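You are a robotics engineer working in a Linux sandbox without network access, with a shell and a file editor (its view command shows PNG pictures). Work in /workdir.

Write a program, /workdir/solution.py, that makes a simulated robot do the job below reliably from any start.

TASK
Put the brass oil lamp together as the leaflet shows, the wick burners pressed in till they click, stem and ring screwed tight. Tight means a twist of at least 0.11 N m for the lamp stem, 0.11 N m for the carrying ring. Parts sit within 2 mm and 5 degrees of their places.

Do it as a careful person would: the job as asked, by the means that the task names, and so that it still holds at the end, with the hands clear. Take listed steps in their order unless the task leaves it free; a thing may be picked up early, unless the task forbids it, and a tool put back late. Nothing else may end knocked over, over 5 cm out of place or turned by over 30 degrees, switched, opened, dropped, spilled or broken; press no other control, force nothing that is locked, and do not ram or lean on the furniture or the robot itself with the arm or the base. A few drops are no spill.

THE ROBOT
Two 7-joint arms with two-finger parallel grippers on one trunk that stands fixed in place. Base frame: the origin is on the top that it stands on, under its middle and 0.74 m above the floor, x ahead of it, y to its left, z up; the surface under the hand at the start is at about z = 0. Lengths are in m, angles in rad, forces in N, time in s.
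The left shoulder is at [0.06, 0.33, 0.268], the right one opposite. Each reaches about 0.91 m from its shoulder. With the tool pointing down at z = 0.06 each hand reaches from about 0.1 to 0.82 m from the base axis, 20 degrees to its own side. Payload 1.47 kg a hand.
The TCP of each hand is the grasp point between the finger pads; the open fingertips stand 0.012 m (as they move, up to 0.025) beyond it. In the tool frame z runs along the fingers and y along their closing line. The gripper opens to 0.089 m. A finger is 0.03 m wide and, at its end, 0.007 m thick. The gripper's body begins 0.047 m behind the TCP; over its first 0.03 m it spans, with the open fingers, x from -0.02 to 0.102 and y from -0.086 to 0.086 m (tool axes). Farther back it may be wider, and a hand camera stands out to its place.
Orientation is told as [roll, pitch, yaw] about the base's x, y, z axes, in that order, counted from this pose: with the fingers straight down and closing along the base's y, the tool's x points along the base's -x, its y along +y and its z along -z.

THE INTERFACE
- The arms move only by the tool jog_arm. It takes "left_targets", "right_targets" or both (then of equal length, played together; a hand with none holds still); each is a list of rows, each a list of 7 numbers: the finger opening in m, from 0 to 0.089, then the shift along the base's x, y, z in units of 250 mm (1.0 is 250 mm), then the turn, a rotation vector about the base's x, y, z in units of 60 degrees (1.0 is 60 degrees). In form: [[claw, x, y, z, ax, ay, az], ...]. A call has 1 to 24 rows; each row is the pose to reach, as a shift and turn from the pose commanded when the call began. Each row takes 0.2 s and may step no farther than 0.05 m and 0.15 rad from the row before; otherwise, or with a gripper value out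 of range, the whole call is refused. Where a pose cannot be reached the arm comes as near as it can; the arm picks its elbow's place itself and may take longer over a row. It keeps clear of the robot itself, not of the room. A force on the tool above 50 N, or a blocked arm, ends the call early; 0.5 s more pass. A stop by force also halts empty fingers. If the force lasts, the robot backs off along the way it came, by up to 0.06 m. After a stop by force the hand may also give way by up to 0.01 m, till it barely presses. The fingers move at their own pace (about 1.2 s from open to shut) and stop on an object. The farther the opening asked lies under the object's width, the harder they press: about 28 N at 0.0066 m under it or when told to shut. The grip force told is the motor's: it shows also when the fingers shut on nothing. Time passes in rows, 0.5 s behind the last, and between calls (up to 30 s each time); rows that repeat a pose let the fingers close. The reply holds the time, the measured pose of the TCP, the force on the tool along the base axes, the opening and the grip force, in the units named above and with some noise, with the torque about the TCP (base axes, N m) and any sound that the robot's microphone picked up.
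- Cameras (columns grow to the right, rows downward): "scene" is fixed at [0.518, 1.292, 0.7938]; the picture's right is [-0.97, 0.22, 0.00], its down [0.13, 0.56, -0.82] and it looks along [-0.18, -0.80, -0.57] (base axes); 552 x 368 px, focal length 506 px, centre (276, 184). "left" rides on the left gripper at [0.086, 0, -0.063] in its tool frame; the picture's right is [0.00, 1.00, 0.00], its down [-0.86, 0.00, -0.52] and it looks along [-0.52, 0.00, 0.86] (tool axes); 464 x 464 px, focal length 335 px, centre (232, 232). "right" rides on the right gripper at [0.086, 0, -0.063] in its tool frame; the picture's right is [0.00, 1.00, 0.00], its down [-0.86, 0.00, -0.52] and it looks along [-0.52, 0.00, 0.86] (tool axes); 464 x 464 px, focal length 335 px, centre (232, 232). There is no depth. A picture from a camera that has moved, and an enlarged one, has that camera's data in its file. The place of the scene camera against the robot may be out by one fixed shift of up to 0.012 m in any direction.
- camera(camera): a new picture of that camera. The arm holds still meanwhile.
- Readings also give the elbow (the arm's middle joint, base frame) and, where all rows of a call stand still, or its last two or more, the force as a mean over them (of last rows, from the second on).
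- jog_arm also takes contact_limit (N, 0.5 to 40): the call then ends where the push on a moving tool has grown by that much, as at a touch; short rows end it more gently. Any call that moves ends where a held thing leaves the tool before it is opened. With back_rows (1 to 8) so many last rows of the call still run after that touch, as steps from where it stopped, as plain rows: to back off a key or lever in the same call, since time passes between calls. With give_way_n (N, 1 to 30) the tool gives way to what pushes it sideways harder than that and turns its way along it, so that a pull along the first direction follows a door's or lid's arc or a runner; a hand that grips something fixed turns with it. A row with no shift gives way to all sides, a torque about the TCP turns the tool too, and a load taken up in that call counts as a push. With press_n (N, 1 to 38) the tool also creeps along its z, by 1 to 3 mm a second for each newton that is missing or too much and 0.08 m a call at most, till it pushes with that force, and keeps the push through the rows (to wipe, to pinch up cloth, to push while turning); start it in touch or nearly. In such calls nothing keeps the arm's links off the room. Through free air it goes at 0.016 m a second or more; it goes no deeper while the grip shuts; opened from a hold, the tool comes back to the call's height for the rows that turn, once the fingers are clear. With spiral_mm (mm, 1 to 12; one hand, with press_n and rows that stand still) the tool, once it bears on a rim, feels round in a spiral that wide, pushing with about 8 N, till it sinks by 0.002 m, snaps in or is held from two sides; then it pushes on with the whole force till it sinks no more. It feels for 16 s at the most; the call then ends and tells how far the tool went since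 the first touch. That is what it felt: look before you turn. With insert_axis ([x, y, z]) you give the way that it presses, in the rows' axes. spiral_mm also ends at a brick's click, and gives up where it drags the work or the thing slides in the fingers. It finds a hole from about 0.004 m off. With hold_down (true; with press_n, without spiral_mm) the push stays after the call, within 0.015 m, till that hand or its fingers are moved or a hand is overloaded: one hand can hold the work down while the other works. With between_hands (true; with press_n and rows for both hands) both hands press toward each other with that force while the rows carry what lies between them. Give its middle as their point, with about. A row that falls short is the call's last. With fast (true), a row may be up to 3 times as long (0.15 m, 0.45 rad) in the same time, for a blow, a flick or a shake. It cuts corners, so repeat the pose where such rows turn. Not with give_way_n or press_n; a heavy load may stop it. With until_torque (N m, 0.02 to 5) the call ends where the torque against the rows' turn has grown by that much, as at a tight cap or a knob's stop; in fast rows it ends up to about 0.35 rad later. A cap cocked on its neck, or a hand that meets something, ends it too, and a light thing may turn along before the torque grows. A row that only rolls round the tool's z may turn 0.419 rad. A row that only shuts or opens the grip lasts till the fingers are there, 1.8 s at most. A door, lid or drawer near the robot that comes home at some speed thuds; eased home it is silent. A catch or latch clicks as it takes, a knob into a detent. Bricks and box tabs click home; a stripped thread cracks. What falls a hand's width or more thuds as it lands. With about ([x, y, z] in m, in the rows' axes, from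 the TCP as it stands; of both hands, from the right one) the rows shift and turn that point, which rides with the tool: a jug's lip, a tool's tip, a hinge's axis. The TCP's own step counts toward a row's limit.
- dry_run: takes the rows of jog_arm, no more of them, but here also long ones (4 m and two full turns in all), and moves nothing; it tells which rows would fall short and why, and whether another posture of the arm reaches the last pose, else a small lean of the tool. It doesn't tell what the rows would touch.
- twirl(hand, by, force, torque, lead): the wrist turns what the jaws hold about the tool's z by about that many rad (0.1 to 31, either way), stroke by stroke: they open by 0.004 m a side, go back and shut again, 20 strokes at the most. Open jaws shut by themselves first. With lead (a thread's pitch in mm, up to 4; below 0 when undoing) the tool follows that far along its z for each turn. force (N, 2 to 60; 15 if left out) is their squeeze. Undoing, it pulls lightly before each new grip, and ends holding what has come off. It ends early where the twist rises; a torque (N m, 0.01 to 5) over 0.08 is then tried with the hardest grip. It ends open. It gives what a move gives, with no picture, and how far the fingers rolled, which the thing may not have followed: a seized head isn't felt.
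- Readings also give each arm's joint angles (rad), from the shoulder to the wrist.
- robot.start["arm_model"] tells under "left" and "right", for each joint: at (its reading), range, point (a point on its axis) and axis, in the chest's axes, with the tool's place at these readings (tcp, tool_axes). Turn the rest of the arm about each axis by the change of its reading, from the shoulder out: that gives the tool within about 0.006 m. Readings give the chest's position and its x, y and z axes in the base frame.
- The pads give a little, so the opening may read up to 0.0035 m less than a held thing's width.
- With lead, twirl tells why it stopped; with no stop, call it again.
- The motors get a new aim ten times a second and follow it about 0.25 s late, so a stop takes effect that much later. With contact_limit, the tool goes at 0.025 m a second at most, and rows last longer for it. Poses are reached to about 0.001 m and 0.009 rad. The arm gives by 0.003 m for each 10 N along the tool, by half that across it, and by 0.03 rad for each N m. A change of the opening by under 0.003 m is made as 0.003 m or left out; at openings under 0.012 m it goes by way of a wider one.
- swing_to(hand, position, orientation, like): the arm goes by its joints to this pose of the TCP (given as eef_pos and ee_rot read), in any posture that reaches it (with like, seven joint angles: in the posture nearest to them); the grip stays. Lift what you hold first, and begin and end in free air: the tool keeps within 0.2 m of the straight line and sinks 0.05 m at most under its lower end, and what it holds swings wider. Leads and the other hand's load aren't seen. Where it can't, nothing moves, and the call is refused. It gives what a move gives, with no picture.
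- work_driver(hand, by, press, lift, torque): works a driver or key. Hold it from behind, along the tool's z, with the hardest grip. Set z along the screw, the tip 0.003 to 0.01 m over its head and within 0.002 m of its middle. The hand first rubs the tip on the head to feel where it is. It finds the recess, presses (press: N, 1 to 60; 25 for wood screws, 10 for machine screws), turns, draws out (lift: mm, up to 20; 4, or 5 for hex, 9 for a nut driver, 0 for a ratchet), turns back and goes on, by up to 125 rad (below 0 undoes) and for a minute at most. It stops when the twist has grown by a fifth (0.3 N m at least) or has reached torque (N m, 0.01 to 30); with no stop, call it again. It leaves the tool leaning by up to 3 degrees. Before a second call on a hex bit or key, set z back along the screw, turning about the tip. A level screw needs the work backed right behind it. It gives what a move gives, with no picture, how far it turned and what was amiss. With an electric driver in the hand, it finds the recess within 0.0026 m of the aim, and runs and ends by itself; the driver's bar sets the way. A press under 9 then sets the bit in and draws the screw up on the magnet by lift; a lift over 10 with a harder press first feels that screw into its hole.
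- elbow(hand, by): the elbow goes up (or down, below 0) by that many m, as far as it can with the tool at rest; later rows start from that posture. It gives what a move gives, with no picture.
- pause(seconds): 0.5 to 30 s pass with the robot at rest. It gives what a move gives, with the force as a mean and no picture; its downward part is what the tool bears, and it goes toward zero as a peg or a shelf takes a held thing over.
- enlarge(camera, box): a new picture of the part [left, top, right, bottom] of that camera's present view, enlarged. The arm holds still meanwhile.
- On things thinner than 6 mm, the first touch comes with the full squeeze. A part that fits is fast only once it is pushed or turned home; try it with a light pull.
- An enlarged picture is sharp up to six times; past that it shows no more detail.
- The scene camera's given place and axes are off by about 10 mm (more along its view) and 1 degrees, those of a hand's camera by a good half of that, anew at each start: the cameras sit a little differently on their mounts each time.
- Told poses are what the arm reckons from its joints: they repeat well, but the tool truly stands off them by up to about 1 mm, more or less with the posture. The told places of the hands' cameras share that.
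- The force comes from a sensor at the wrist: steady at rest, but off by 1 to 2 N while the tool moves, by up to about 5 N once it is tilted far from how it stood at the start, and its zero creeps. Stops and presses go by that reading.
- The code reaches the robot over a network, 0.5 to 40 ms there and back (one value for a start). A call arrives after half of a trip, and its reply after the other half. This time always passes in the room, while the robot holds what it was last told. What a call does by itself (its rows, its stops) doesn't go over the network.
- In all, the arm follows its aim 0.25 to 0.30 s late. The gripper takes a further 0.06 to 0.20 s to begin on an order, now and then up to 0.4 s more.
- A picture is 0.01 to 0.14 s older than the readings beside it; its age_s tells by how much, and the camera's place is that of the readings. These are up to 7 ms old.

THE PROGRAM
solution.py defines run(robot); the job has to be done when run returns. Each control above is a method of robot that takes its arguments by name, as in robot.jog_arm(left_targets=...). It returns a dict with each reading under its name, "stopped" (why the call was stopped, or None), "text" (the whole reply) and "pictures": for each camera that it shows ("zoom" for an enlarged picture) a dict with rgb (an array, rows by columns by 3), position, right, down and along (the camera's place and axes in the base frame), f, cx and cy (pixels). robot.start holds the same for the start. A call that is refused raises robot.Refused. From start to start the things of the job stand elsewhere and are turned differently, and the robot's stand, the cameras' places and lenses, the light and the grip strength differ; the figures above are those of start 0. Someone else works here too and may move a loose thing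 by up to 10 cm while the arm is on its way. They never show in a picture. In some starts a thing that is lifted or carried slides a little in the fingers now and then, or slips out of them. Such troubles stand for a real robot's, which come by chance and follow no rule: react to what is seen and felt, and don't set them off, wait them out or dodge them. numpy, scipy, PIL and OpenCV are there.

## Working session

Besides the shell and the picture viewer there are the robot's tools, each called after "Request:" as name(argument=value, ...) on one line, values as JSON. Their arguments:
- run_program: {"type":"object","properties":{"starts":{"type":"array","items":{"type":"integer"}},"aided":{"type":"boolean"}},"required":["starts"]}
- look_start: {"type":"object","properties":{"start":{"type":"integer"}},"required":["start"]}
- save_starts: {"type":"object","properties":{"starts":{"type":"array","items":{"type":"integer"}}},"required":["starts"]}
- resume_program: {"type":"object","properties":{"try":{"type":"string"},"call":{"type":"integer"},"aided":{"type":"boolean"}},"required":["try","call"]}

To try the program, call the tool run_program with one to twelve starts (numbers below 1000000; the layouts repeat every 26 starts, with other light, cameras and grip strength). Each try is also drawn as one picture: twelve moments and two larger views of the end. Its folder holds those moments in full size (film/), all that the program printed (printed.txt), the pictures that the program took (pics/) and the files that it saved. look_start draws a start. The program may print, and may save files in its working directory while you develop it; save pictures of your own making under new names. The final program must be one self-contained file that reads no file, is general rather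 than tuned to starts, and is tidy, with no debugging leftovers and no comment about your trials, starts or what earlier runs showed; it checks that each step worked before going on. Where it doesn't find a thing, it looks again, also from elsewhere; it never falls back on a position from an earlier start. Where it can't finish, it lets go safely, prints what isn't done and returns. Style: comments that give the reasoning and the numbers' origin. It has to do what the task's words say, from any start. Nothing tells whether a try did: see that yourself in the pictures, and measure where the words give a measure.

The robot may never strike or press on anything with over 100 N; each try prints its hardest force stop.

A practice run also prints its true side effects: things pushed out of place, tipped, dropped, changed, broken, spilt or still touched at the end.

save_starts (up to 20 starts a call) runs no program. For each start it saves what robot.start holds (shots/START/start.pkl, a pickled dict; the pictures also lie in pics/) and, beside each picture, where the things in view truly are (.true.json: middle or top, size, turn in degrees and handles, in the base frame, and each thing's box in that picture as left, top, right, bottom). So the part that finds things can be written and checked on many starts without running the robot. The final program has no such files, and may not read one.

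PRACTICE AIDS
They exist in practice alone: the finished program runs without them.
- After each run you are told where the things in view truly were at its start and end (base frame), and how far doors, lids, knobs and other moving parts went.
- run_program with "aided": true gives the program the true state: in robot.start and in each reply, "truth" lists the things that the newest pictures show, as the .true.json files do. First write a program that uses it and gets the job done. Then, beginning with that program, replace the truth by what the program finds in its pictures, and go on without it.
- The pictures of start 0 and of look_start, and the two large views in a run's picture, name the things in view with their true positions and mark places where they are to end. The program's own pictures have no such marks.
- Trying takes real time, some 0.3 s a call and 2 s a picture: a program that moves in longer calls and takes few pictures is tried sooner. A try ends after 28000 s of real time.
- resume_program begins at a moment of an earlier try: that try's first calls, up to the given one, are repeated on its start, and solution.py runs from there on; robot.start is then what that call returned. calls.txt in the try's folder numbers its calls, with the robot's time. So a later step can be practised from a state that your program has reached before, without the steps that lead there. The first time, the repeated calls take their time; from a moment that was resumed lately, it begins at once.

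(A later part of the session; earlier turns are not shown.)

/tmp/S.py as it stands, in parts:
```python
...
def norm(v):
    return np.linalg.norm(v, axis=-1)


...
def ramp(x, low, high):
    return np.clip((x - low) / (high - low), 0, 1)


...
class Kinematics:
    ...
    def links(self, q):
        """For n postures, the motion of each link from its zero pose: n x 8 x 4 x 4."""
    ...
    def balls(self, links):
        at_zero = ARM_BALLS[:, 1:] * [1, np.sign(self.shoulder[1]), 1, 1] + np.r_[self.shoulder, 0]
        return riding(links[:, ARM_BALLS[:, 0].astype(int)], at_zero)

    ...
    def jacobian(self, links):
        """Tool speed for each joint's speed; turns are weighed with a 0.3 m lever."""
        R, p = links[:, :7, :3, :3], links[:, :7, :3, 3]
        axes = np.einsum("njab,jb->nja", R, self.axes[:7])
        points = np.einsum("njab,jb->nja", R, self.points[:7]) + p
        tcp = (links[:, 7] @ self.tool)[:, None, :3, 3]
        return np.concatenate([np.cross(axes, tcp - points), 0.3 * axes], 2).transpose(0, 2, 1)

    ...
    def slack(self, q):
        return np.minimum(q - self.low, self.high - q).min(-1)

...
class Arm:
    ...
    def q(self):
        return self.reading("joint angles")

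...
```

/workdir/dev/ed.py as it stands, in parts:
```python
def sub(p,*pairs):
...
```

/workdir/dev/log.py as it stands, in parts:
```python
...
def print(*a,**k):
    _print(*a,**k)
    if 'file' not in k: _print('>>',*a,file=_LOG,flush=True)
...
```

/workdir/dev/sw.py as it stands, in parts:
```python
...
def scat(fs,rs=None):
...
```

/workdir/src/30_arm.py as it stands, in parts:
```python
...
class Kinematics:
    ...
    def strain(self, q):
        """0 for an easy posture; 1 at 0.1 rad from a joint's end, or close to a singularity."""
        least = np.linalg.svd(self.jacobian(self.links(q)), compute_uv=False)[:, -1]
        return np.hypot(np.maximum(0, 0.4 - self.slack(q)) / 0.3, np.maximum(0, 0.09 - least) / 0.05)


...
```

```bash
cd /workdir && cat > /tmp/a.py <<'E'
import sys;sys.argv=['x','0']
exec(open('/workdir/dev/sw.py').read())
print(len(rows), sum(s['like'][5]<0 for s in rows))
for i,s in enumerate(rows):
    if s['q1'] is None: continue
    k=s['k'];d=norm(k.balls(k.links(s['q1']))[0]-k.balls(k.links(s['like']))[0]).max();s['d']=d
    if d>0.05 and s['run']>'030':
        print(s['run'],s['n'],s['hand'][0],'like',s['like'],'got',s['q1'],f'd{d:.2f} sv{s["sv"]:.2f}','elb',s['P'][3],'tcp',s['T'][:3,3],'tz%.2f'%s['T'][2,2])
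neg=[s for s in rows if s['like'][5]<0.3]
for s in neg: s['bad']=s['q1'] is None or s['d']>0.05
scat({'q6,q7':lambda s:(s['like'][5],s['like'][6]*s['sg']),'q6,q7raw':lambda s:(s['like'][5],s['like'][6]),'q6,q5':lambda s:(s['like'][5],s['like'][4]*s['sg']),'q6,sv':lambda s:(s['like'][5],s['sv']),'q6,q4':lambda s:(s['like'][5],s['like'][3])},neg)
E
python3 /tmp/a.py
```

```text
9634 294
033_start53 422 l like [ 2.24 -0.01 -0.8   2.16  0.2   0.8   2.37] got [ 1.35 -0.01  0.09  2.17  0.2   0.79  2.36] d0.05 sv0.08 elb [0.07 0.28 0.56] tcp [ 0.1  -0.17  0.21] tz-0.97
033_start53 423 l like [ 2.24 -0.01 -0.8   2.16  0.2   0.8   2.37] got [ 1.35 -0.01  0.09  2.17  0.2   0.79  2.36] d0.05 sv0.08 elb [0.07 0.28 0.56] tcp [ 0.1  -0.17  0.21] tz-0.97
033_start53 424 l like [ 2.24 -0.01 -0.8   2.16  0.2   0.8   2.37] got [ 1.35 -0.01  0.09  2.17  0.2   0.79  2.36] d0.05 sv0.08 elb [0.07 0.28 0.56] tcp [ 0.1  -0.17  0.21] tz-0.97
033_start53 425 l like [ 2.24 -0.01 -0.8   2.16  0.2   0.8   2.37] got [ 1.35 -0.01  0.09  2.17  0.2   0.79  2.36] d0.05 sv0.08 elb [0.07 0.28 0.56] tcp [ 0.1  -0.17  0.21] tz-0.97
033_start55 231 r like [-0.54 -1.15  0.58  2.04  0.66  1.8   0.19] got [-0.29 -1.01  0.57  2.07  0.51  1.67  0.36] d0.07 sv0.14 elb [-0.14  0.18  0.43] tcp [ 0.27 -0.1   0.44] tz-0.96
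033_start55 493 l like [-0.68 -1.    0.3   2.46  0.25  1.66 -0.75] got [-0.51 -0.54  0.19  2.23  0.1   1.42 -0.73] d0.15 sv0.16 elb [-0.1   0.18  0.47] tcp [0.27 0.36 0.33] tz-1.00
033_start55 649 r like [ 0.67  0.73  0.76  2.01 -0.02 -1.01  2.67] got [ 0.36  1.3   1.47  2.    0.08 -1.02  1.8 ] d0.16 sv0.11 elb [0.21 0.16 0.46] tcp [0.27 0.34 0.31] tz-0.00
033_start56 451 r like [ 0.19 -0.24  1.22  1.89 -0.84  0.73  1.86] got [ 0.53  0.33  1.12  1.62 -0.9   1.25  2.06] d0.17 sv0.05 elb [-0.    0.29  0.56] tcp [0.2  0.25 0.45] tz-0.48
034_start9 11 l like [ 1.66  0.94 -0.26  0.9  -1.36  2.35 -1.4 ] got [ 1.42  0.94  0.29  0.9  -1.76  2.54 -1.4 ] d0.06 sv0.06 elb [0.05 0.06 0.4 ] tcp [ 0.29 -0.15  0.42] tz0.17
034_start9 13 l like [ 1.66  0.94 -0.26  0.9  -1.36  2.35 -1.4 ] got [ 1.41  0.94  0.32  0.9  -1.78  2.56 -1.4 ] d0.06 sv0.06 elb [0.05 0.06 0.4 ] tcp [ 0.29 -0.15  0.42] tz0.17
034_start9 15 l like [ 1.66  0.94 -0.26  0.9  -1.36  2.35 -1.4 ] got [ 1.42  0.94  0.3   0.91 -1.77  2.55 -1.39] d0.06 sv0.06 elb [0.05 0.06 0.4 ] tcp [ 0.29 -0.15  0.42] tz0.17
034_start9 17 l like [ 1.66  0.94 -0.26  0.9  -1.36  2.35 -1.4 ] got [ 1.42  0.95  0.29  0.89 -1.77  2.55 -1.4 ] d0.06 sv0.06 elb [0.05 0.06 0.4 ] tcp [ 0.29 -0.15  0.42] tz0.17
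038_start56 634 r like [-0.12 -1.48 -0.47  2.33 -0.32  2.25 -0.  ] got [-0.35 -1.36 -0.47  2.35 -0.3   2.17 -0.24] d0.08 sv0.19 elb [-0.23  0.32  0.34] tcp [ 0.04 -0.45  0.35] tz-0.98
038_start56 756 l like [ 0.63 -1.22 -0.55  2.25 -0.08  1.67  1.06] got [ 0.4  -1.1  -0.51  2.25  0.06  1.67  0.87] d0.07 sv0.15 elb [-0.13  0.5   0.41] tcp [0.27 0.36 0.42] tz-0.85
042_start132 949 l like [-0.75  0.5   1.44  2.62  0.35 -0.49  1.59] got [-0.96  0.41  1.36  2.56  0.33 -0.22  1.43] d0.10 sv0.08 elb [0.2  0.39 0.52] tcp [0.49 0.02 0.17] tz-0.61
042_start133 1214 r like [ 0.66 -1.7   0.56  2.9   0.37  1.35 -2.18] got [ 0.81 -1.62  0.51  2.92  0.23  1.3  -2.04] d0.05 sv0.12 elb [-0.19  0.49  0.27] tcp [ 0.16 -0.14  0.28] tz-0.83
042_start149 155 r like [ 2.4   0.01 -0.77  2.22 -1.13  0.98 -1.15] got [ 1.34  0.01  0.3   2.22 -1.14  0.99 -1.16] d0.06 sv0.11 elb [0.05 0.28 0.56] tcp [0.18 0.17 0.24] tz-0.62
042_start149 156 r like [ 2.4   0.01 -0.77  2.22 -1.13  0.98 -1.15] got [ 1.33  0.01  0.3   2.22 -1.13  0.99 -1.15] d0.06 sv0.11 elb [0.05 0.28 0.56] tcp [0.18 0.17 0.24] tz-0.62
042_start149 157 r like [ 2.4   0.01 -0.77  2.22 -1.13  0.98 -1.15] got [ 1.33  0.01  0.3   2.22 -1.13  0.99 -1.15] d0.06 sv0.11 elb [0.05 0.28 0.56] tcp [0.18 0.17 0.24] tz-0.62
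042_start149 158 r like [ 2.4   0.01 -0.77  2.22 -1.13  0.98 -1.15] got [ 1.33  0.01  0.3   2.22 -1.13  0.99 -1.15] d0.06 sv0.11 elb [0.05 0.28 0.56] tcp [0.18 0.17 0.24] tz-0.62
042_start149 422 r like [-0.65 -1.48  0.53  2.97 -0.77  2.02  2.04] got [-0.43 -1.36  0.41  2.95 -0.81  2.19  2.21] d0.08 sv0.10 elb [-0.15  0.14  0.34] tcp [-0.01 -0.47  0.35] tz-0.26
042_start149 570 r like [ 0.54  0.57  0.3   2.11 -0.19 -0.97  2.26] got [-0.13  1.18  1.39  2.13  0.12 -0.93  1.12] d0.20 sv0.10 elb [0.22 0.21 0.49] tcp [0.5  0.18 0.27] tz-0.11
042_start149 888 r like [-0.43 -1.4   0.59  2.68  0.38  1.09  1.77] got [-0.28 -1.32  0.53  2.69  0.2   1.04  1.92] d0.05 sv0.15 elb [-0.18  0.19  0.36] tcp [ 0.35 -0.27  0.36] tz-0.75
```

View /tmp/m.png

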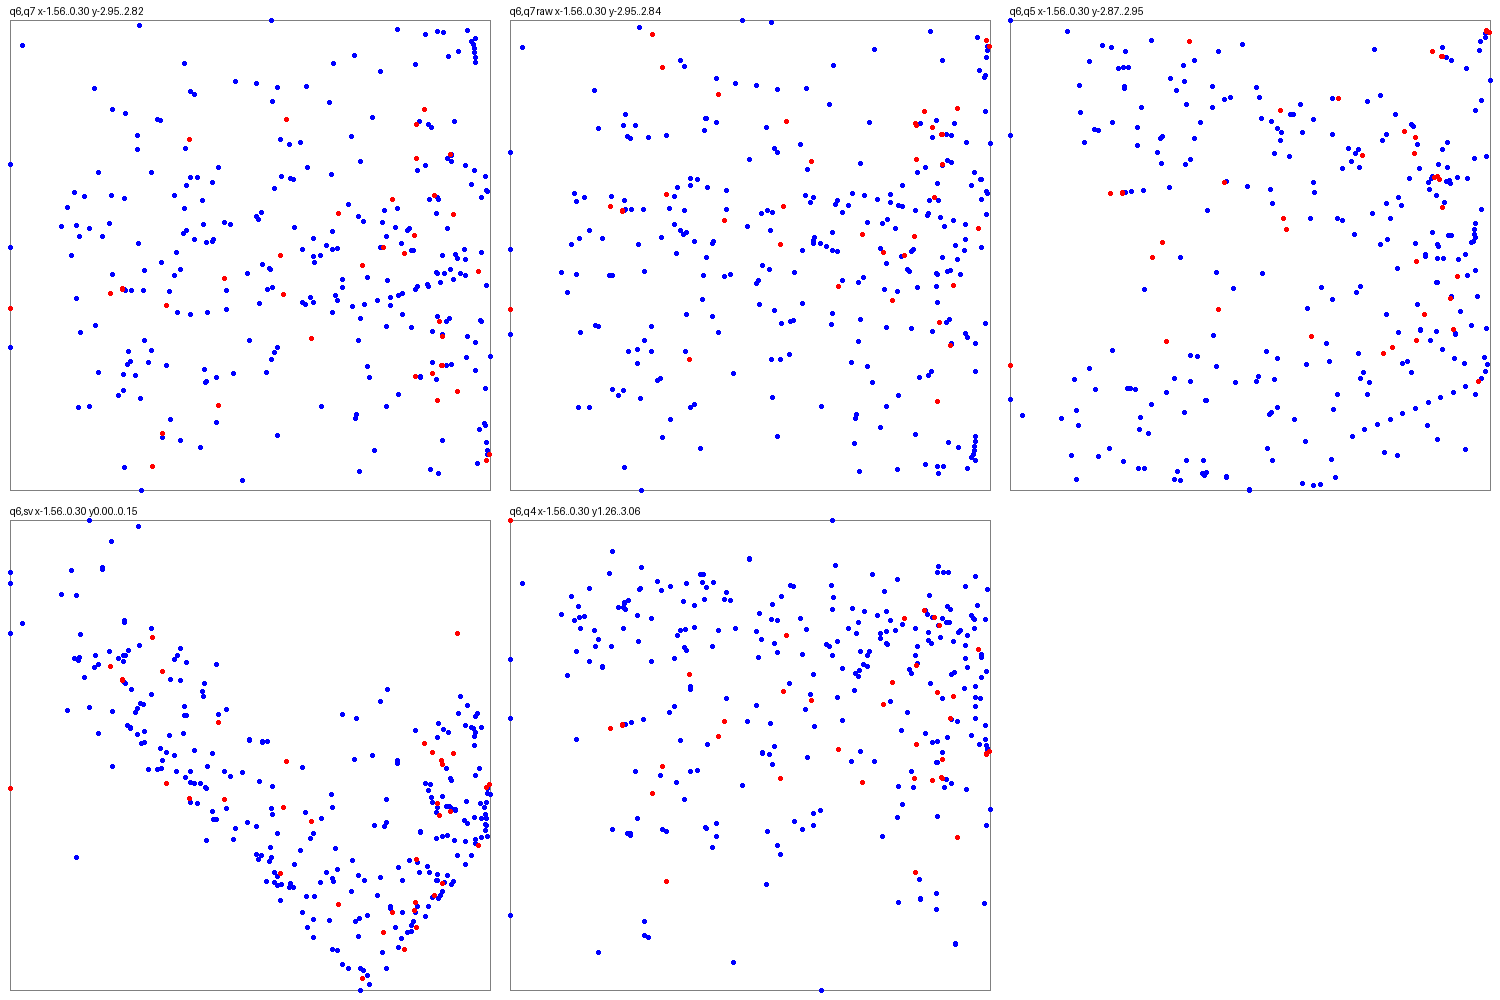

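```bash
cd /workdir && cat >> /tmp/a.py <<'E'
print()
for s in rows: s['bad']=s['q1'] is None or s['d']>0.065
rs=[s for s in rows if s['run']>'033']
for lo,hi in[(-2,-0.6),(-0.6,-0.2),(-0.2,0.2),(0.2,0.5),(0.5,1),(1,2),(2,4)]:
    print(lo,hi,end=': ')
    for a,b in[(0,0.5),(0.5,1),(1,1.5),(1.5,2),(2,4)]:
        x=[s['bad'] for s in rs if lo<=s['like'][5]<hi and a<=abs(s['like'][4])<b]
        print(f'{sum(x)}/{len(x)}',end='  ')
    print()
for s in rows:
    if s['like'][5]<-0.2 and abs(s['like'][4])<1: print(s['run'],s['n'],s['hand'][0],s['q0'],s['like'],s['q1'] if s['bad'] else 'ok', 'tz%.2f'%s['T'][2,2])
E
python3 /tmp/a.py | tail -n +25
```

```text
-2 -0.6: 3/6  61/70  2/17  0/27  0/42  
-0.6 -0.2: 9/18  0/6  0/16  0/15  0/8  
-0.2 0.2: 3/24  6/30  8/27  0/5  14/22  
0.2 0.5: 0/44  0/16  3/26  5/7  87/135  
0.5 1: 16/716  2/253  0/129  17/44  35/60  
1 2: 55/3863  34/849  3/168  1/24  13/17  
2 4: 9/314  26/420  0/17  0/5  0/0  
024_start15 208 l [ 0.26 -0.03  2.73  1.33 -0.98  0.42 -1.01] [ 0.78  0.04  2.78  1.47 -0.39 -1.04 -1.11] ok tz0.86
024_start15 209 l [ 0.7   0.04  2.85  1.47 -0.39 -1.03 -1.11] [ 0.56 -0.25  2.23  1.36 -0.37 -0.69 -1.52] ok tz0.57
024_start15 210 l [ 0.6  -0.27  2.15  1.36 -0.38 -0.7  -1.47] [ 0.42 -0.54  1.61  1.26 -0.36 -0.35 -1.93] ok tz0.43
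024_start2 144 r [-0.44 -0.78  0.39  1.45 -0.18  1.1   1.58] [ 0.02 -1.07  0.97  2.23  0.63 -0.75  1.92] None tz0.74
024_start2 146 r [ 1.25 -0.38  0.41  1.62  0.89 -1.16  0.46] [ 0.02 -1.07  0.97  2.23  0.63 -0.75  1.92] [ 0.33 -0.64  1.06  2.13  0.76 -1.04  1.36] tz0.74
028_start9 21 r [ 0.05  1.12  1.96  2.45  2.08 -1.33  0.51] [-0.2   0.47  1.44  2.37  0.97 -0.39  1.1 ] None tz-0.64
028_start9 22 r [-0.08  0.75  1.69  2.41  1.55 -0.82  0.8 ] [-0.2   0.47  1.44  2.37  0.97 -0.39  1.1 ] ok tz-0.64
033_start55 201 r [ 1.03 -0.5   0.52  1.92 -0.09  1.49 -2.23] [-0.12 -0.46  1.37  2.4  -0.3  -0.23 -2.38] ok tz-0.47
033_start55 649 r [ 0.12 -0.05  0.64  2.04  0.16  0.41  0.3 ] [ 0.67  0.73  0.76  2.01 -0.02 -1.01  2.67] [ 0.36  1.3   1.47  2.    0.08 -1.02  1.8 ] tz-0.00
033_start55 650 r [ 0.36  1.3   1.47  2.    0.08 -1.02  1.8 ] [ 0.29  0.89  1.33  1.85  0.18 -0.76  2.13] ok tz0.03
033_start55 651 r [ 0.29  0.91  1.34  1.84  0.18 -0.76  2.11] [ 0.67  0.73  0.76  2.01 -0.02 -1.01  2.67] ok tz-0.00
033_start55 675 r [ 0.57  0.71  0.84  2.22 -0.01 -1.1   2.63] [ 0.34  0.6   0.75  2.21 -0.01 -0.9   2.35] ok tz-0.18
033_start64 594 r [ 1.23 -0.41 -0.48  2.25 -0.44  1.15  1.08] [ 2.    0.45 -0.58  2.4  -0.49 -0.5   0.55] None tz-0.71
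033_start64 595 r [ 1.4   0.02 -0.32  2.32 -0.49  0.33  0.84] [ 2.    0.45 -0.58  2.4  -0.49 -0.5   0.55] None tz-0.71
033_start64 596 r [ 1.71  0.23 -0.45  2.36 -0.5  -0.09  0.7 ] [ 2.    0.45 -0.58  2.4  -0.49 -0.5   0.55] None tz-0.71
033_start64 596 r [ 1.71  0.23 -0.45  2.36 -0.5  -0.09  0.7 ] [ 1.85  0.34 -0.52  2.38 -0.49 -0.29  0.62] ok tz-0.76
033_start64 597 r [ 1.88  0.35 -0.54  2.38 -0.5  -0.29  0.64] [ 2.    0.45 -0.58  2.4  -0.49 -0.5   0.55] None tz-0.71
033_start64 597 r [ 1.88  0.35 -0.54  2.38 -0.5  -0.29  0.64] [ 1.94  0.4  -0.56  2.39 -0.5  -0.4   0.59] ok tz-0.73
033_start64 598 r [ 1.93  0.39 -0.55  2.39 -0.49 -0.39  0.59] [ 2.    0.45 -0.58  2.4  -0.49 -0.5   0.55] None tz-0.71
033_start64 598 r [ 1.93  0.39 -0.55  2.39 -0.49 -0.39  0.59] [ 2.    0.45 -0.58  2.4  -0.49 -0.5   0.55] None tz-0.71
033_start64 598 r [ 1.93  0.39 -0.55  2.39 -0.49 -0.39  0.59] [ 2.    0.45 -0.58  2.4  -0.49 -0.5   0.55] None tz-0.71
033_start64 598 r [ 1.93  0.39 -0.55  2.39 -0.49 -0.39  0.59] [ 2.    0.45 -0.58  2.4  -0.49 -0.5   0.55] None tz-0.71
033_start68 313 l [-0.96 -0.75 -0.34  2.1  -0.23  1.76  0.32] [-0.65 -1.02  0.26  3.06 -0.51 -0.31 -0.77] ok tz-0.24
033_start68 652 l [ 1.34  0.09 -0.95  2.1  -1.21 -0.83  0.88] [ 1.28  0.02 -0.73  2.15 -0.62 -0.41  1.  ] ok tz-0.25
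033_start68 653 l [ 1.43  0.04 -0.89  2.14 -0.65 -0.42  1.03] [ 1.32 -0.   -0.69  2.17 -0.35 -0.2   1.08] ok tz-0.39
034_start4 4 l [-0.57 -0.35 -0.07  2.58 -0.58  0.02  0.96] [-0.47 -0.25 -0.28  2.82 -0.96 -0.77  0.12] ok tz-0.36
034_start9 5 l [ 0.54 -0.74  0.68  1.91  0.3   1.9   0.38] [ 0.24 -0.95  0.92  2.62 -0.42 -0.22 -2.03] ok tz-0.17
037_start64 471 r [ 0.12 -0.8   0.46  2.72 -1.42  0.62  0.39] [ 1.84  0.77 -0.67  2.26 -0.81 -1.17  0.54] None tz-0.50
037_start64 472 r [ 0.89 -0.02 -0.01  2.49 -1.11 -0.27  0.46] [ 1.84  0.77 -0.67  2.26 -0.81 -1.17  0.54] None tz-0.50
037_start64 472 r [ 0.89 -0.02 -0.01  2.49 -1.11 -0.27  0.46] [ 1.36  0.38 -0.34  2.38 -0.96 -0.72  0.5 ] ok tz-0.60
037_start64 473 r [ 1.34  0.37 -0.31  2.38 -0.95 -0.71  0.5 ] [ 1.84  0.77 -0.67  2.26 -0.81 -1.17  0.54] None tz-0.50
037_start64 473 r [ 1.34  0.37 -0.31  2.38 -0.95 -0.71  0.5 ] [ 1.59  0.57 -0.49  2.32 -0.88 -0.94  0.52] ok tz-0.55
037_start64 474 r [ 1.52  0.55 -0.41  2.33 -0.87 -0.91  0.47] [ 1.84  0.77 -0.67  2.26 -0.81 -1.17  0.54] None tz-0.50
037_start64 474 r [ 1.52  0.55 -0.41  2.33 -0.87 -0.91  0.47] [ 1.68  0.66 -0.54  2.29 -0.84 -1.04  0.51] ok tz-0.53
037_start64 475 r [ 1.61  0.64 -0.47  2.3  -0.84 -1.01  0.47] [ 1.84  0.77 -0.67  2.26 -0.81 -1.17  0.54] None tz-0.50
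037_start64 475 r [ 1.61  0.64 -0.47  2.3  -0.84 -1.01  0.47] [ 1.72  0.7  -0.57  2.28 -0.82 -1.09  0.51] ok tz-0.52
037_start64 476 r [ 1.65  0.67 -0.49  2.29 -0.83 -1.05  0.46] [ 1.84  0.77 -0.67  2.26 -0.81 -1.17  0.54] None tz-0.50
037_start64 476 r [ 1.65  0.67 -0.49  2.29 -0.83 -1.05  0.46] [ 1.74  0.72 -0.58  2.28 -0.82 -1.11  0.5 ] ok tz-0.51
037_start64 477 r [ 1.66  0.68 -0.48  2.29 -0.82 -1.06  0.44] [ 1.84  0.77 -0.67  2.26 -0.81 -1.17  0.54] None tz-0.50
037_start64 477 r [ 1.66  0.68 -0.48  2.29 -0.82 -1.06  0.44] [ 1.75  0.73 -0.58  2.28 -0.81 -1.11  0.49] ok tz-0.51
037_start64 478 r [ 1.66  0.69 -0.47  2.29 -0.82 -1.07  0.44] [ 1.84  0.77 -0.67  2.26 -0.81 -1.17  0.54] None tz-0.50
037_start64 478 r [ 1.66  0.69 -0.47  2.29 -0.82 -1.07  0.44] [ 1.84  0.77 -0.67  2.26 -0.81 -1.17  0.54] None tz-0.50
037_start64 478 r [ 1.66  0.69 -0.47  2.29 -0.82 -1.07  0.44] [ 1.75  0.73 -0.57  2.27 -0.81 -1.12  0.49] None tz-0.50
037_start64 480 r [ 1.66  0.69 -0.47  2.29 -0.81 -1.07  0.42] [ 1.84  0.77 -0.67  2.26 -0.81 -1.17  0.54] None tz-0.50
037_start64 480 r [ 1.66  0.69 -0.47  2.29 -0.81 -1.07  0.42] [ 1.75  0.73 -0.57  2.27 -0.81 -1.12  0.48] None tz-0.50
037_start64 482 r [ 1.66  0.69 -0.47  2.29 -0.81 -1.07  0.42] [ 1.84  0.77 -0.67  2.26 -0.81 -1.17  0.54] None tz-0.50
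037_start64 482 r [ 1.66  0.69 -0.47  2.29 -0.81 -1.07  0.42] [ 1.75  0.73 -0.57  2.27 -0.81 -1.12  0.48] None tz-0.50
037_start64 484 r [ 1.66  0.69 -0.47  2.29 -0.81 -1.07  0.42] [ 1.84  0.77 -0.67  2.26 -0.81 -1.17  0.54] None tz-0.50
037_start64 484 r [ 1.66  0.69 -0.47  2.29 -0.81 -1.07  0.42] [ 1.75  0.73 -0.57  2.27 -0.81 -1.12  0.48] None tz-0.50
037_start64 486 r [ 1.66  0.69 -0.47  2.29 -0.81 -1.07  0.42] [ 1.84  0.77 -0.67  2.26 -0.81 -1.17  0.54] None tz-0.50
037_start64 486 r [ 1.66  0.69 -0.47  2.29 -0.81 -1.07  0.42] [ 1.75  0.73 -0.57  2.27 -0.81 -1.12  0.48] None tz-0.50
037_start64 488 r [ 1.66  0.69 -0.47  2.29 -0.81 -1.07  0.42] [ 1.84  0.77 -0.67  2.26 -0.81 -1.17  0.54] None tz-0.50
037_start64 488 r [ 1.66  0.69 -0.47  2.29 -0.81 -1.07  0.42] [ 1.75  0.73 -0.57  2.27 -0.81 -1.12  0.48] None tz-0.50
037_start64 490 r [ 1.66  0.69 -0.47  2.29 -0.81 -1.07  0.42] [ 1.84  0.77 -0.67  2.26 -0.81 -1.17  0.54] None tz-0.50
037_start64 490 r [ 1.66  0.69 -0.47  2.29 -0.81 -1.07  0.42] [ 1.75  0.73 -0.57  2.27 -0.81 -1.12  0.48] None tz-0.50
037_start64 492 r [ 1.66  0.69 -0.47  2.29 -0.81 -1.07  0.42] [ 1.84  0.77 -0.67  2.26 -0.81 -1.17  0.54] None tz-0.50
037_start64 492 r [ 1.66  0.69 -0.47  2.29 -0.81 -1.07  0.42] [ 1.84  0.77 -0.67  2.26 -0.81 -1.17  0.54] None tz-0.50
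037_start64 492 r [ 1.66  0.69 -0.47  2.29 -0.81 -1.07  0.42] [ 1.75  0.73 -0.57  2.27 -0.81 -1.12  0.48] None tz-0.50
037_start64 494 r [ 1.66  0.69 -0.47  2.29 -0.81 -1.07  0.42] [ 1.84  0.77 -0.67  2.26 -0.81 -1.17  0.54] None tz-0.50
037_start64 494 r [ 1.66  0.69 -0.47  2.29 -0.81 -1.07  0.42] [ 1.75  0.73 -0.57  2.27 -0.81 -1.12  0.48] None tz-0.50
037_start64 496 r [ 1.66  0.69 -0.47  2.29 -0.81 -1.07  0.42] [ 1.84  0.77 -0.67  2.26 -0.81 -1.17  0.54] None tz-0.50
037_start64 496 r [ 1.66  0.69 -0.47  2.29 -0.81 -1.07  0.42] [ 1.75  0.73 -0.57  2.27 -0.81 -1.12  0.48] None tz-0.50
037_start64 498 r [ 1.66  0.69 -0.47  2.29 -0.81 -1.07  0.42] [ 1.84  0.77 -0.67  2.26 -0.81 -1.17  0.54] None tz-0.50
037_start64 498 r [ 1.66  0.69 -0.47  2.29 -0.81 -1.07  0.42] [ 1.75  0.73 -0.57  2.27 -0.81 -1.12  0.48] None tz-0.50
037_start64 500 r [ 1.66  0.69 -0.47  2.29 -0.81 -1.07  0.42] [ 1.84  0.77 -0.67  2.26 -0.81 -1.17  0.54] None tz-0.50
037_start64 500 r [ 1.66  0.69 -0.47  2.29 -0.81 -1.07  0.42] [ 1.75  0.73 -0.57  2.27 -0.81 -1.12  0.48] None tz-0.50
037_start64 502 r [ 1.66  0.69 -0.47  2.29 -0.81 -1.07  0.42] [ 1.84  0.77 -0.67  2.26 -0.81 -1.17  0.54] None tz-0.50
037_start64 502 r [ 1.66  0.69 -0.47  2.29 -0.81 -1.07  0.42] [ 1.75  0.73 -0.57  2.27 -0.81 -1.12  0.48] None tz-0.50
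037_start64 504 r [ 1.66  0.69 -0.47  2.29 -0.81 -1.07  0.42] [ 1.84  0.77 -0.67  2.26 -0.81 -1.17  0.54] None tz-0.50
037_start64 504 r [ 1.66  0.69 -0.47  2.29 -0.81 -1.07  0.42] [ 1.75  0.73 -0.57  2.27 -0.81 -1.12  0.48] None tz-0.50
037_start64 506 r [ 1.66  0.69 -0.47  2.29 -0.81 -1.07  0.42] [ 1.84  0.77 -0.67  2.26 -0.81 -1.17  0.54] None tz-0.50
037_start64 506 r [ 1.66  0.69 -0.47  2.29 -0.81 -1.07  0.42] [ 1.84  0.77 -0.67  2.26 -0.81 -1.17  0.54] None tz-0.50
037_start64 506 r [ 1.66  0.69 -0.47  2.29 -0.81 -1.07  0.42] [ 1.75  0.73 -0.57  2.27 -0.81 -1.12  0.48] None tz-0.50
037_start64 508 r [ 1.66  0.69 -0.47  2.29 -0.81 -1.07  0.42] [ 1.84  0.77 -0.67  2.26 -0.81 -1.17  0.54] None tz-0.50
037_start64 508 r [ 1.66  0.69 -0.47  2.29 -0.81 -1.07  0.42] [ 1.75  0.73 -0.57  2.27 -0.81 -1.12  0.48] None tz-0.50
037_start64 510 r [ 1.66  0.69 -0.47  2.29 -0.81 -1.07  0.42] [ 1.84  0.77 -0.67  2.26 -0.81 -1.17  0.54] None tz-0.50
037_start64 510 r [ 1.66  0.69 -0.47  2.29 -0.81 -1.07  0.42] [ 1.75  0.73 -0.57  2.27 -0.81 -1.12  0.48] None tz-0.50
037_start64 512 r [ 1.66  0.69 -0.47  2.29 -0.81 -1.07  0.42] [ 1.84  0.77 -0.67  2.26 -0.81 -1.17  0.54] None tz-0.50
037_start64 512 r [ 1.66  0.69 -0.47  2.29 -0.81 -1.07  0.42] [ 1.75  0.73 -0.57  2.27 -0.81 -1.12  0.48] None tz-0.50
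037_start64 514 r [ 1.66  0.69 -0.47  2.29 -0.81 -1.07  0.42] [ 1.84  0.77 -0.67  2.26 -0.81 -1.17  0.54] None tz-0.50
037_start64 514 r [ 1.66  0.69 -0.47  2.29 -0.81 -1.07  0.42] [ 1.75  0.73 -0.57  2.27 -0.81 -1.12  0.48] None tz-0.50
037_start64 516 r [ 1.66  0.69 -0.47  2.29 -0.81 -1.07  0.42] [ 1.84  0.77 -0.67  2.26 -0.81 -1.17  0.54] None tz-0.50
037_start64 516 r [ 1.66  0.69 -0.47  2.29 -0.81 -1.07  0.42] [ 1.75  0.73 -0.57  2.27 -0.81 -1.12  0.48] None tz-0.50
037_start64 518 r [ 1.66  0.69 -0.47  2.29 -0.81 -1.07  0.42] [ 1.84  0.77 -0.67  2.26 -0.81 -1.17  0.54] None tz-0.50
037_start64 518 r [ 1.66  0.69 -0.47  2.29 -0.81 -1.07  0.42] [ 1.75  0.73 -0.57  2.27 -0.81 -1.12  0.48] None tz-0.50
037_start64 520 r [ 1.66  0.69 -0.47  2.29 -0.81 -1.07  0.42] [ 1.84  0.77 -0.67  2.26 -0.81 -1.17  0.54] None tz-0.50
037_start64 521 r [ 1.68  0.67 -0.51  2.32 -0.82 -1.09  0.43] [ 1.54  0.39 -0.71  2.2  -0.6  -0.79  0.77] ok tz-0.30
037_start64 600 r [ 0.85 -0.3   0.07  2.22 -0.38  0.64 -0.52] [ 1.32  0.54 -0.1   2.29 -0.94 -0.73  0.36] None tz-0.61
037_start64 601 r [ 1.    0.11  0.07  2.25 -0.69 -0.03 -0.05] [ 1.32  0.54 -0.1   2.29 -0.94 -0.73  0.36] None tz-0.61
037_start64 601 r [ 1.    0.11  0.07  2.25 -0.69 -0.03 -0.05] [ 1.16  0.32 -0.01  2.27 -0.81 -0.38  0.16] ok tz-0.66
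037_start64 602 r [ 1.13  0.32  0.03  2.27 -0.78 -0.37  0.12] [ 1.32  0.54 -0.1   2.29 -0.94 -0.73  0.36] None tz-0.61
037_start64 602 r [ 1.13  0.32  0.03  2.27 -0.78 -0.37  0.12] [ 1.23  0.43 -0.03  2.28 -0.86 -0.55  0.24] ok tz-0.64
037_start64 603 r [ 1.24  0.42 -0.04  2.29 -0.84 -0.55  0.24] [ 1.32  0.54 -0.1   2.29 -0.94 -0.73  0.36] None tz-0.61
037_start64 603 r [ 1.24  0.42 -0.04  2.29 -0.84 -0.55  0.24] [ 1.28  0.48 -0.07  2.29 -0.89 -0.64  0.3 ] ok tz-0.62
037_start64 604 r [ 1.21  0.47  0.01  2.29 -0.88 -0.62  0.27] [ 1.32  0.54 -0.1   2.29 -0.94 -0.73  0.36] None tz-0.61
037_start64 605 r [ 1.21  0.47  0.01  2.29 -0.88 -0.62  0.27] [ 1.32  0.54 -0.1   2.29 -0.94 -0.73  0.36] None tz-0.61
037_start64 606 r [ 1.21  0.47  0.01  2.29 -0.88 -0.62  0.27] [ 1.32  0.54 -0.1   2.29 -0.94 -0.73  0.36] None tz-0.61
037_start64 607 r [ 1.21  0.47  0.01  2.29 -0.88 -0.62  0.27] [ 1.32  0.54 -0.1   2.29 -0.94 -0.73  0.36] None tz-0.61
041_start126 65 l [-1.92 -0.06 -0.22  2.13 -0.    0.58 -0.21] [-1.21  0.6  -0.69  2.17 -0.19 -0.58 -0.18] ok tz-0.49
041_start126 70 l [-0.68 -0.23 -0.59  2.1  -0.39  0.68 -0.38] [-1.22  0.6  -0.68  2.16 -0.19 -0.58 -0.18] ok tz-0.49
041_start126 74 l [-1.93 -0.06 -0.22  2.13 -0.01  0.59 -0.21] [-1.22  0.6  -0.68  2.16 -0.19 -0.58 -0.18] ok tz-0.49
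042_start132 949 l [-1.26  0.14  1.07  2.47  0.35  0.15  1.03] [-0.75  0.5   1.44  2.62  0.35 -0.49  1.59] [-0.96  0.41  1.36  2.56  0.33 -0.22  1.43] tz-0.61
042_start132 969 l [ 1.29  0.18 -0.95  2.12  0.34  0.47 -0.27] [ 1.26  0.9  -1.03  2.29  0.47 -0.27 -0.37] ok tz-0.56
042_start133 450 r [ 0.3  -0.77  0.64  2.21 -0.09  1.24 -1.3 ] [-0.03 -0.85  1.23  2.73 -0.68 -0.54 -1.81] ok tz-0.47
042_start145 881 r [ 0.38  0.2  -0.42  2.79 -1.25 -0.89  0.24] [ 0.35  0.14 -0.27  2.47 -0.94 -0.39  0.65] ok tz-0.69
042_start149 569 r [ 0.61 -0.79  0.6   2.3  -0.45  1.12  0.53] [ 0.54  0.57  0.3   2.11 -0.19 -0.97  2.26] None tz-0.11
042_start149 570 r [ 0.53 -0.11  0.49  2.21 -0.3   0.07  1.38] [ 0.54  0.57  0.3   2.11 -0.19 -0.97  2.26] [-0.13  1.18  1.39  2.13  0.12 -0.93  1.12] tz-0.11
```

```bash
cd /workdir && cat dev/ed.py && cat > /tmp/e.py <<'E'
exec(open('dev/ed.py').read())
sub('30','''        """0 for an easy posture; 1 at 0.1 rad from a joint's end, or close to a singularity."""
        least = np.linalg.svd(self.jacobian(self.links(q)), compute_uv=False)[:, -1]
        return np.hypot(np.maximum(0, 0.4 - self.slack(q)) / 0.3, np.maximum(0, 0.09 - least) / 0.05)
''','''        """0 for an easy posture; 1 at 0.1 rad from a joint's end, or close to a singularity.  It is higher
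        still with the wrist bent backward, where swing_to tends to refuse or to take another posture."""
        least = np.linalg.svd(self.jacobian(self.links(q)), compute_uv=False)[:, -1]
        backward = 1.3 * ramp(-q[:, 5], -0.2, 0.3) * ramp(np.cos(q[:, 4]), 0, 0.5)
        return norm(np.c_[np.maximum(0, 0.4 - self.slack(q)) / 0.3, np.maximum(0, 0.09 - least) / 0.05, backward])
''')
E
python3 /tmp/e.py; cat src/85_scout.py src/75_looking.py
```

```text
def sub(p,*pairs):
    import glob
    p=glob.glob('/workdir/src/'+p+'*')[0] if p.isdigit() else p
    s=open(p).read()
    for a,b in zip(pairs[::2],pairs[1::2]):
        if isinstance(a,tuple):
            i=s.index(a[0]);j=s.index(a[1],i) if a[1] else len(s);s=s[:i]+b+s[j:];continue
        assert s.count(a)==1,(p,a,s.count(a))
        s=s.replace(a,b)
    open(p,'w').write(s)

# ---------------------------------------------------------------- knowing where things are

YAWS = np.arange(0, 360, 15) * DEG


def look_round(arm):
    """Five pictures all round, by turning the wrist alone."""
    q, pictures = arm.q, []
    for q[6] in np.linspace(2.5, -2.5, 5) * (1 if q[6] > 0 else -1):
        with suppress(NoWay):
            arm.swing(q)
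        pictures.append(snap(arm))
    return pictures


def spun(T, yaws):
    return [T @ frame(rot(EZ * yaw)) for yaw in yaws]


class Scout:
    """Keeps the world's poses true, by sending the hands' cameras to look."""

    def __init__(self, world, arms):
        self.world, self.arms = world, arms
        self.built = ["foot"]          # what the lamp consists of so far
        self.last_seen = {}            # where to begin the search for a part that is missing

    @property
    def free_arms(self):
        return [arm for arm in self.arms if not arm.load]

    def survey(self):
        """Pictures from well above the tallest thing, then a first map and the cameras' true mounts."""
        world = self.world
        for arm in self.arms:
            arm.jog((0.42 - arm.pose[2, 3]) * EZ, step=0.03)
        pictures = [p for arm in self.arms for p in look_round(arm)]
        with suppress(Trouble):
            find_leaflet(pictures, world)
        for arm in sorted(self.arms, key=lambda a: a.pose[1, 3] * a.kin.shoulder[1]):
            station = (0.27, 0.48 * arm.kin.shoulder[1], 0.33)      # between the bases, where the arms hid the table
            costs, q = arm.best_postures([[frame(tool_axes(yaw), station)] for yaw in (0, 3)], OPEN)
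            with suppress(NoWay):
                arm.go(q[costs.argmin(), 0] if np.isfinite(costs).any() else arm.q)
        pictures += [p for arm in self.arms for p in look_round(arm)]
        for arm in self.arms:
            balance_colours(pictures, arm)
        find_leaflet(pictures, world)
        for picture in pictures:
            hide_leaflet(picture, world)
        find_table_top(pictures, world)
        calibrate_on_foot(pictures, world)
        find_boards(pictures, world)
        doubtful = []
        for name in list(KIT)[1:]:
            guesses = [T for score, T in likely_poses(name, pictures, world)[:3] if score > 0]
            fit = best_fit(KIT[name], guesses, pictures, world.pieces()) if guesses else None
            if fit and fit.quality > 0.4:
                world.poses[name] = fit.pose
            if not fit or fit.quality < CREDIBLE:
                doubtful.append(name)
        for arm in self.arms:
            arm.choose_parkings()
        self.calibrate(pictures)
        for name in doubtful:
            with suppress(Trouble):        # it is sought again when its turn comes
                self.locate(name)

    def calibrate(self, pictures):
        """Close views of the foot's rim from four sides fix each mount to about half a millimetre."""
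        foot, close = self.world.poses["foot"], []
        for arm in self.arms:
            own = []
            for slants in ((8,), (35,), (45, 55), (25,)):
                with suppress(NoWay):
                    own.append(look([arm], [apply(foot, FOOT.sparse)], slants, own[-2:]))
            close += own
        fit = refine([Fit(FOOT.pieces, foot, ON_TABLE)], pictures + close, calibrate=True)
        self.world.poses["foot"] = fit.pose
        if np.mean([fit.support.get(p, 0) > 2 * FEW for p in close]) < 0.8 and pictures:
            self.locate_lamp()
            self.calibrate([])

    def examine(self, name, guess):
        """Close pictures from two or three sides; tells whether the part is there."""
        shape, pictures = KIT[name], []
        colours = {colour for colour, _ in shape.pieces} - {"pale", "steel"}
        for slants in ((35, 50) if shape is STEM else (8, 22), (40, 52), (25, 45)):
            points = apply(guess, shape.sparse)
            pictures.append(look(self.free_arms, [points], slants, pictures, margin=0.016))
            if sum(pictures[-1].shows(colour, points).mean() for colour in colours) < 0.05:
                return False
            if len(pictures) > 1:
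                fit = recognise(name, guess, pictures, self.world)
                if fit.quality > CREDIBLE and sum(n > FEW for n in fit.support.values()) > 1:
                    self.world.poses[name] = fit.pose
                    return True
                guess = fit.pose if fit.quality > 0.4 else guess
        return False

    def locate(self, name):
        """Measures a loose part where it was; if it is gone, searches the table from there outward."""
        world, shape = self.world, KIT[name]
        if name in world.poses:
            self.last_seen[name] = apply(world.poses[name], shape.middle)
            if self.examine(name, world.poses[name]):
                return
            del world.poses[name]
        hints = [self.last_seen[name]] if name in self.last_seen else world.bases       # the arms hide most
        unseen = PLAN[::5, ::5][world.top[::5, ::5] > 0] + 0.015 * EZ
        unseen = unseen[np.argsort(np.min([norm(unseen - hint) for hint in hints], 0))]
        pictures, tried = [], []
        while len(unseen) and len(pictures) < 50:
            away = norm(unseen - unseen[0])
            patch, unseen = unseen[away < 0.17], unseen[away > 0.05]
            with suppress(NoWay):
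                first = look(self.free_arms, [patch], (10, 25, 40), margin=0.04)
                pictures += [first, look(self.free_arms, [patch], (10, 25, 40), [first], margin=0.04)]
                unseen = unseen[sum(p.sees(unseen) for p in pictures) < 2]
                for score, T in likely_poses(name, pictures[-6:], world)[:9]:
                    spot = apply(T, shape.middle)
                    if score > 0.03 and all(norm(spot - s) > 0.03 for s in tried):
                        tried.append(spot)
                        if self.examine(name, T):
                            return
        raise Trouble(f"the {shape.name} was not found")

    def shift_lamp(self, by):
        for name in self.built:
            self.world.poses[name] = shifted(self.world.poses[name], by * (1, 1, 0))

    def locate_lamp(self):
        before = self.world.poses["foot"]
        try:
            self.locate("foot")
            by = self.world.poses["foot"][:3, 3] - before[:3, 3]
        finally:
            self.world.poses["foot"] = before
        self.shift_lamp(by)

    def measure(self, arm, name, guesses, stiffness, target, point):
        """Fits a part and the piece of the lamp that it goes on (at point) to the same pictures: one by the
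        working arm as it stands and more by the other.  The arms' errors then cancel between the two,
        and both poses come out as the working arm reckons them.  Gives the part's pose."""
        world, shape, base = self.world, KIT[name], self.world.poses[target]
        seat = apply(base, KIT[target].sparse)
        subjects = [apply(guesses[0], shape.sparse), seat[norm(seat - point) < (0.05 if target == "stem" else 0.085)]]
        if target == "stem":
            subjects[1] = subjects[1][subjects[1][:, 2] > max(apply(world.poses[n], KIT[n].corners)[:, 2].max()
                                                              for n in self.built if n != "stem") - 0.025]
        rest = world.pieces([name, target])
        pictures = [snap(arm, np.vstack(subjects), 0.008) if arm else look(self.arms, subjects, (45, 60, 75))]
        telling = pictures
        for slants in ((55, 70), (45, 60, 75), (35, 55, 80)):
            pictures.append(look([arm.other] if arm else self.arms, subjects, slants, telling))
            lamp = first_good(KIT[target], spun(base, [0, *YAWS[1:8]] if target == "font" else [0]), pictures,
                              freedom((20, 20, 1.5), (1, 1, 20) if target == "font" else 0.05),
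                              rest + placed(shape.pieces, guesses[0]))
            part = first_good(shape, guesses, pictures, stiffness, rest + placed(lamp.pieces, lamp.pose))
            lamp.others, lamp.pivot = rest + placed(shape.pieces, part.pose), apply(inv(lamp.pose), point)
            part.pivot = np.zeros(3)
            refine([part, lamp], pictures, (4, 3, 2, 2, 1.4, 1, 0.7, 0.5), anchor=arm and pictures[0])
            if min(part.quality, lamp.quality) > 0.6 and part.spread < 0.13 * MM * len(pictures):
                by = apply(lamp.pose, lamp.pivot * EZ) - apply(base, lamp.pivot * EZ)
                self.shift_lamp(by)
                if target == "font":
                    world.poses[target] = shifted(lamp.pose, -by * EZ)
                return shifted(part.pose, -by * EZ)
            telling = pictures if pictures[0] in lamp.support else pictures[1:]
        if lamp.quality < 0.6:
            raise LampLost("the lamp is not where it was")
        raise Misplaced(f"the {shape.name} is not as expected")


class LampLost(Trouble):
    """The pictures do not show the lamp at its place."""


class Misplaced(Trouble):
    """They show the lamp, but not the part as it should be."""


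def first_good(shape, guesses, pictures, stiffness, others):
    """The fit from the first guess that leads to a plain match, else the best."""
    fits = []
    for T in guesses:
        fits.append(refine([Fit(shape.pieces, T, stiffness, others)], pictures))
        if fits[-1].quality > SURE:
            break
    return max(fits, key=lambda fit: fit.quality)

# ---------------------------------------------------------------- taking pictures

CAMERA_AT = np.array([0.086, 0, -0.063])       # in the tool frame
CAMERA_SLANT = np.arctan2(0.52, 0.86)


def snap(arm, points=None, margin=0.012):
    """A picture with the hand's camera, enlarged to the given points if there are any."""
    if points is not None:
        points = (thinned(points, 0.006)[:, None] + margin * np.vstack([np.eye(3), -np.eye(3)])).reshape(-1, 3)
        local = apply(inv(arm.pose @ arm.camera @ frame(rot(arm.mount[3:]), arm.mount[:3])), points)
        uv = np.clip(arm.size / 2 + arm.f * local[:, :2] / np.maximum(local[:, 2:], 0.02), 0, arm.size)
        half = np.clip(0.5 * np.ptp(uv, axis=0).max() + 6, arm.size / 11, arm.size / 2)
        centre = np.clip((uv.min(0) + uv.max(0)) / 2, half, arm.size - half)
        box = np.r_[centre - half, centre + half].round().clip(0, arm.size)
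        data = arm.call("enlarge", camera=arm.hand, box=box.tolist())["pictures"]["zoom"]
    else:
        data = arm.call("camera", camera=arm.hand)["pictures"][arm.hand]
    picture = Picture(data, arm)
    hide_leaflet(picture, arm.world)
    return picture


def viewing_pose(point, yaw, slant, distance):
    """The tool pose that shows the point a little above the picture's middle, clear of the fingers;
    slant is the angle of the line of sight from straight down."""
    R = tool_axes(yaw, CAMERA_SLANT - slant - 8 * DEG)
    eye = point - distance * (np.sin(slant) * level(yaw) - np.cos(slant) * EZ)
    return frame(R, eye - R @ CAMERA_AT)


def visible_share(eye, points, balls, tool=None, boxes=()):
    """How many of the points neither the balls nor a gripper hide from the eye."""
    rays, centres = points - eye, balls[:, :3] - eye
    close = norm(np.cross(centres, unit(rays.mean(0)))) < norm(rays - rays.mean(0)).max() + balls[:, 3]
    centres, radii = centres[close], balls[close, 3:]
    abreast = centres @ unit(rays).T
    along = np.clip(abreast, 0, norm(rays))
    seen = ((centres ** 2).sum(1)[:, None] - 2 * along * abreast + along ** 2 > radii ** 2).all(0)
    for box in boxes:
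        seen &= box_entry(box, (eye - tool[:3, 3]) @ tool[:3, :3], rays @ tool[:3, :3]) > 1
    return seen.mean()


def parallax(earlier, ray):
    """What a line of sight adds to an earlier one.  After a side view of upright things, only going
    round them helps."""
    return norm(np.cross(earlier, ray) * (earlier[2] ** 2, earlier[2] ** 2, 1))


def viewing_postures(arms, subjects, distances, slants, earlier):
    """(cost, arm, posture) for seeing all the clouds of points, from another side than the earlier
    pictures did."""
    points = np.vstack(subjects)
    middle = (points.min(0) + points.max(0)) / 2
    things = arms[0].world.tree().data
    things = things[(norm(things - middle) < 0.4) & (things[:, 2] > points[:, 2].min())]
    things = things[cKDTree(points).query(things, distance_upper_bound=0.02)[0] > 0.008]
    fixed = np.vstack([POST, np.c_[things, np.full(len(things), 0.005)]])
    subjects = [s[::len(s) // 30 + 1] for s in subjects]

    def sight_cost(T, balls, *gripper):
        eye = apply(T, CAMERA_AT)
        seen = min(visible_share(eye, s, balls, *gripper) for s in subjects)
        apart = min([parallax(unit(p.camera[:3, 3] - middle), unit(eye - middle)) for p in earlier] + [0.8])
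        return 5 * (1 - seen) + 6 * (0.8 - apart) + 6 * (apart < 0.15) + 5 * norm(eye - middle) if seen > 0.25 else np.inf

    poses = [viewing_pose(middle, yaw * DEG, slant * DEG, d) for yaw, slant, d in grid(range(0, 360, 20), slants, distances)]
    hopes = np.array([sight_cost(T, fixed) for T in poses])      # what a view costs at the least
    order = np.argsort(hopes)[:np.isfinite(hopes).sum()]
    options = [(arm.distaste(arm.q), arm, arm.q) for arm in arms if in_view(arm, points, slants)]
    ranked = []
    for batch in np.array_split(order, len(order) // 30 + 1):
        if not len(batch) or sum(r[0] < hopes[batch[0]] + 1.5 for r in ranked) >= 3:
            break
        for arm in arms:
            costs, q = arm.best_postures([[poses[i]] for i in batch], arm.width)
            options += [(cost + 0.6 + 0.15 * norm(p - arm.q), arm, p) for cost, p in zip(costs, q[:, 0]) if np.isfinite(cost)]
        while options:
            cost, arm, posture = options.pop()
            if arm.clearance(posture, planning=True)[0] > 0.02:
                balls = np.vstack([fixed, arm.body(posture)[:len(ARM_BALLS)], arm.other.body()[:len(ARM_BALLS)]])
                cost += sight_cost(arm.kin.tool_pose(posture)[0], balls, arm.other.pose, hand_boxes(arm.other.width))
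                ranked += [(cost + 0.5 * (arm.clearance(posture)[0] < 0.02), arm, posture)] * int(np.isfinite(cost))
    return sorted(ranked, key=lambda r: r[0])


def in_view(arm, points, slants):
    """Whether the points are in the picture as it is, above the fingers, and seen from a fitting height."""
    view = arm.pose @ arm.camera
    x, y, depth = apply(inv(view), points).T
    slant = np.arccos(unit(view[:3, 3] - points.mean(0))[2]) / DEG
    return ((np.abs(x) < 0.55 * depth) & (np.abs(y + 0.23 * depth) < 0.33 * depth)).all() \
        and min(slants) - 12 < slant < max(slants) + 12


def look(arms, subjects, slants, earlier=(), margin=0.012):
    """One of the arms goes to where it sees the subjects best, and takes a picture of them.  Where no
    near place is any good, a far one does, since the picture can be enlarged."""
    points = np.vstack(subjects)
    near = 0.17 + 0.55 * min(np.ptp(points, axis=0).max() + 2 * margin, 0.3)
    wider = np.linspace(max(min(slants) - 20, 0), min(max(slants) + 15, 88), 6)
    failed = []
    for more, angles, worst in (((0, 0.1), slants, 7), ((0, 0.1, 0.2, 0.32, 0.45), wider, np.inf)):
        for cost, arm, posture in viewing_postures(arms, subjects, near + np.array(more), angles, earlier):
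            if cost < worst and len(failed) < 6 and all(norm((posture - q) * JOINT_WEIGHTS) > 0.7 for q in failed):
                with suppress(NoWay):
                    arm.travel([posture])
                    return snap(arm, points, margin)
                failed.append(posture)
                arm.shun()
    raise NoWay("there is no place to look from")
```

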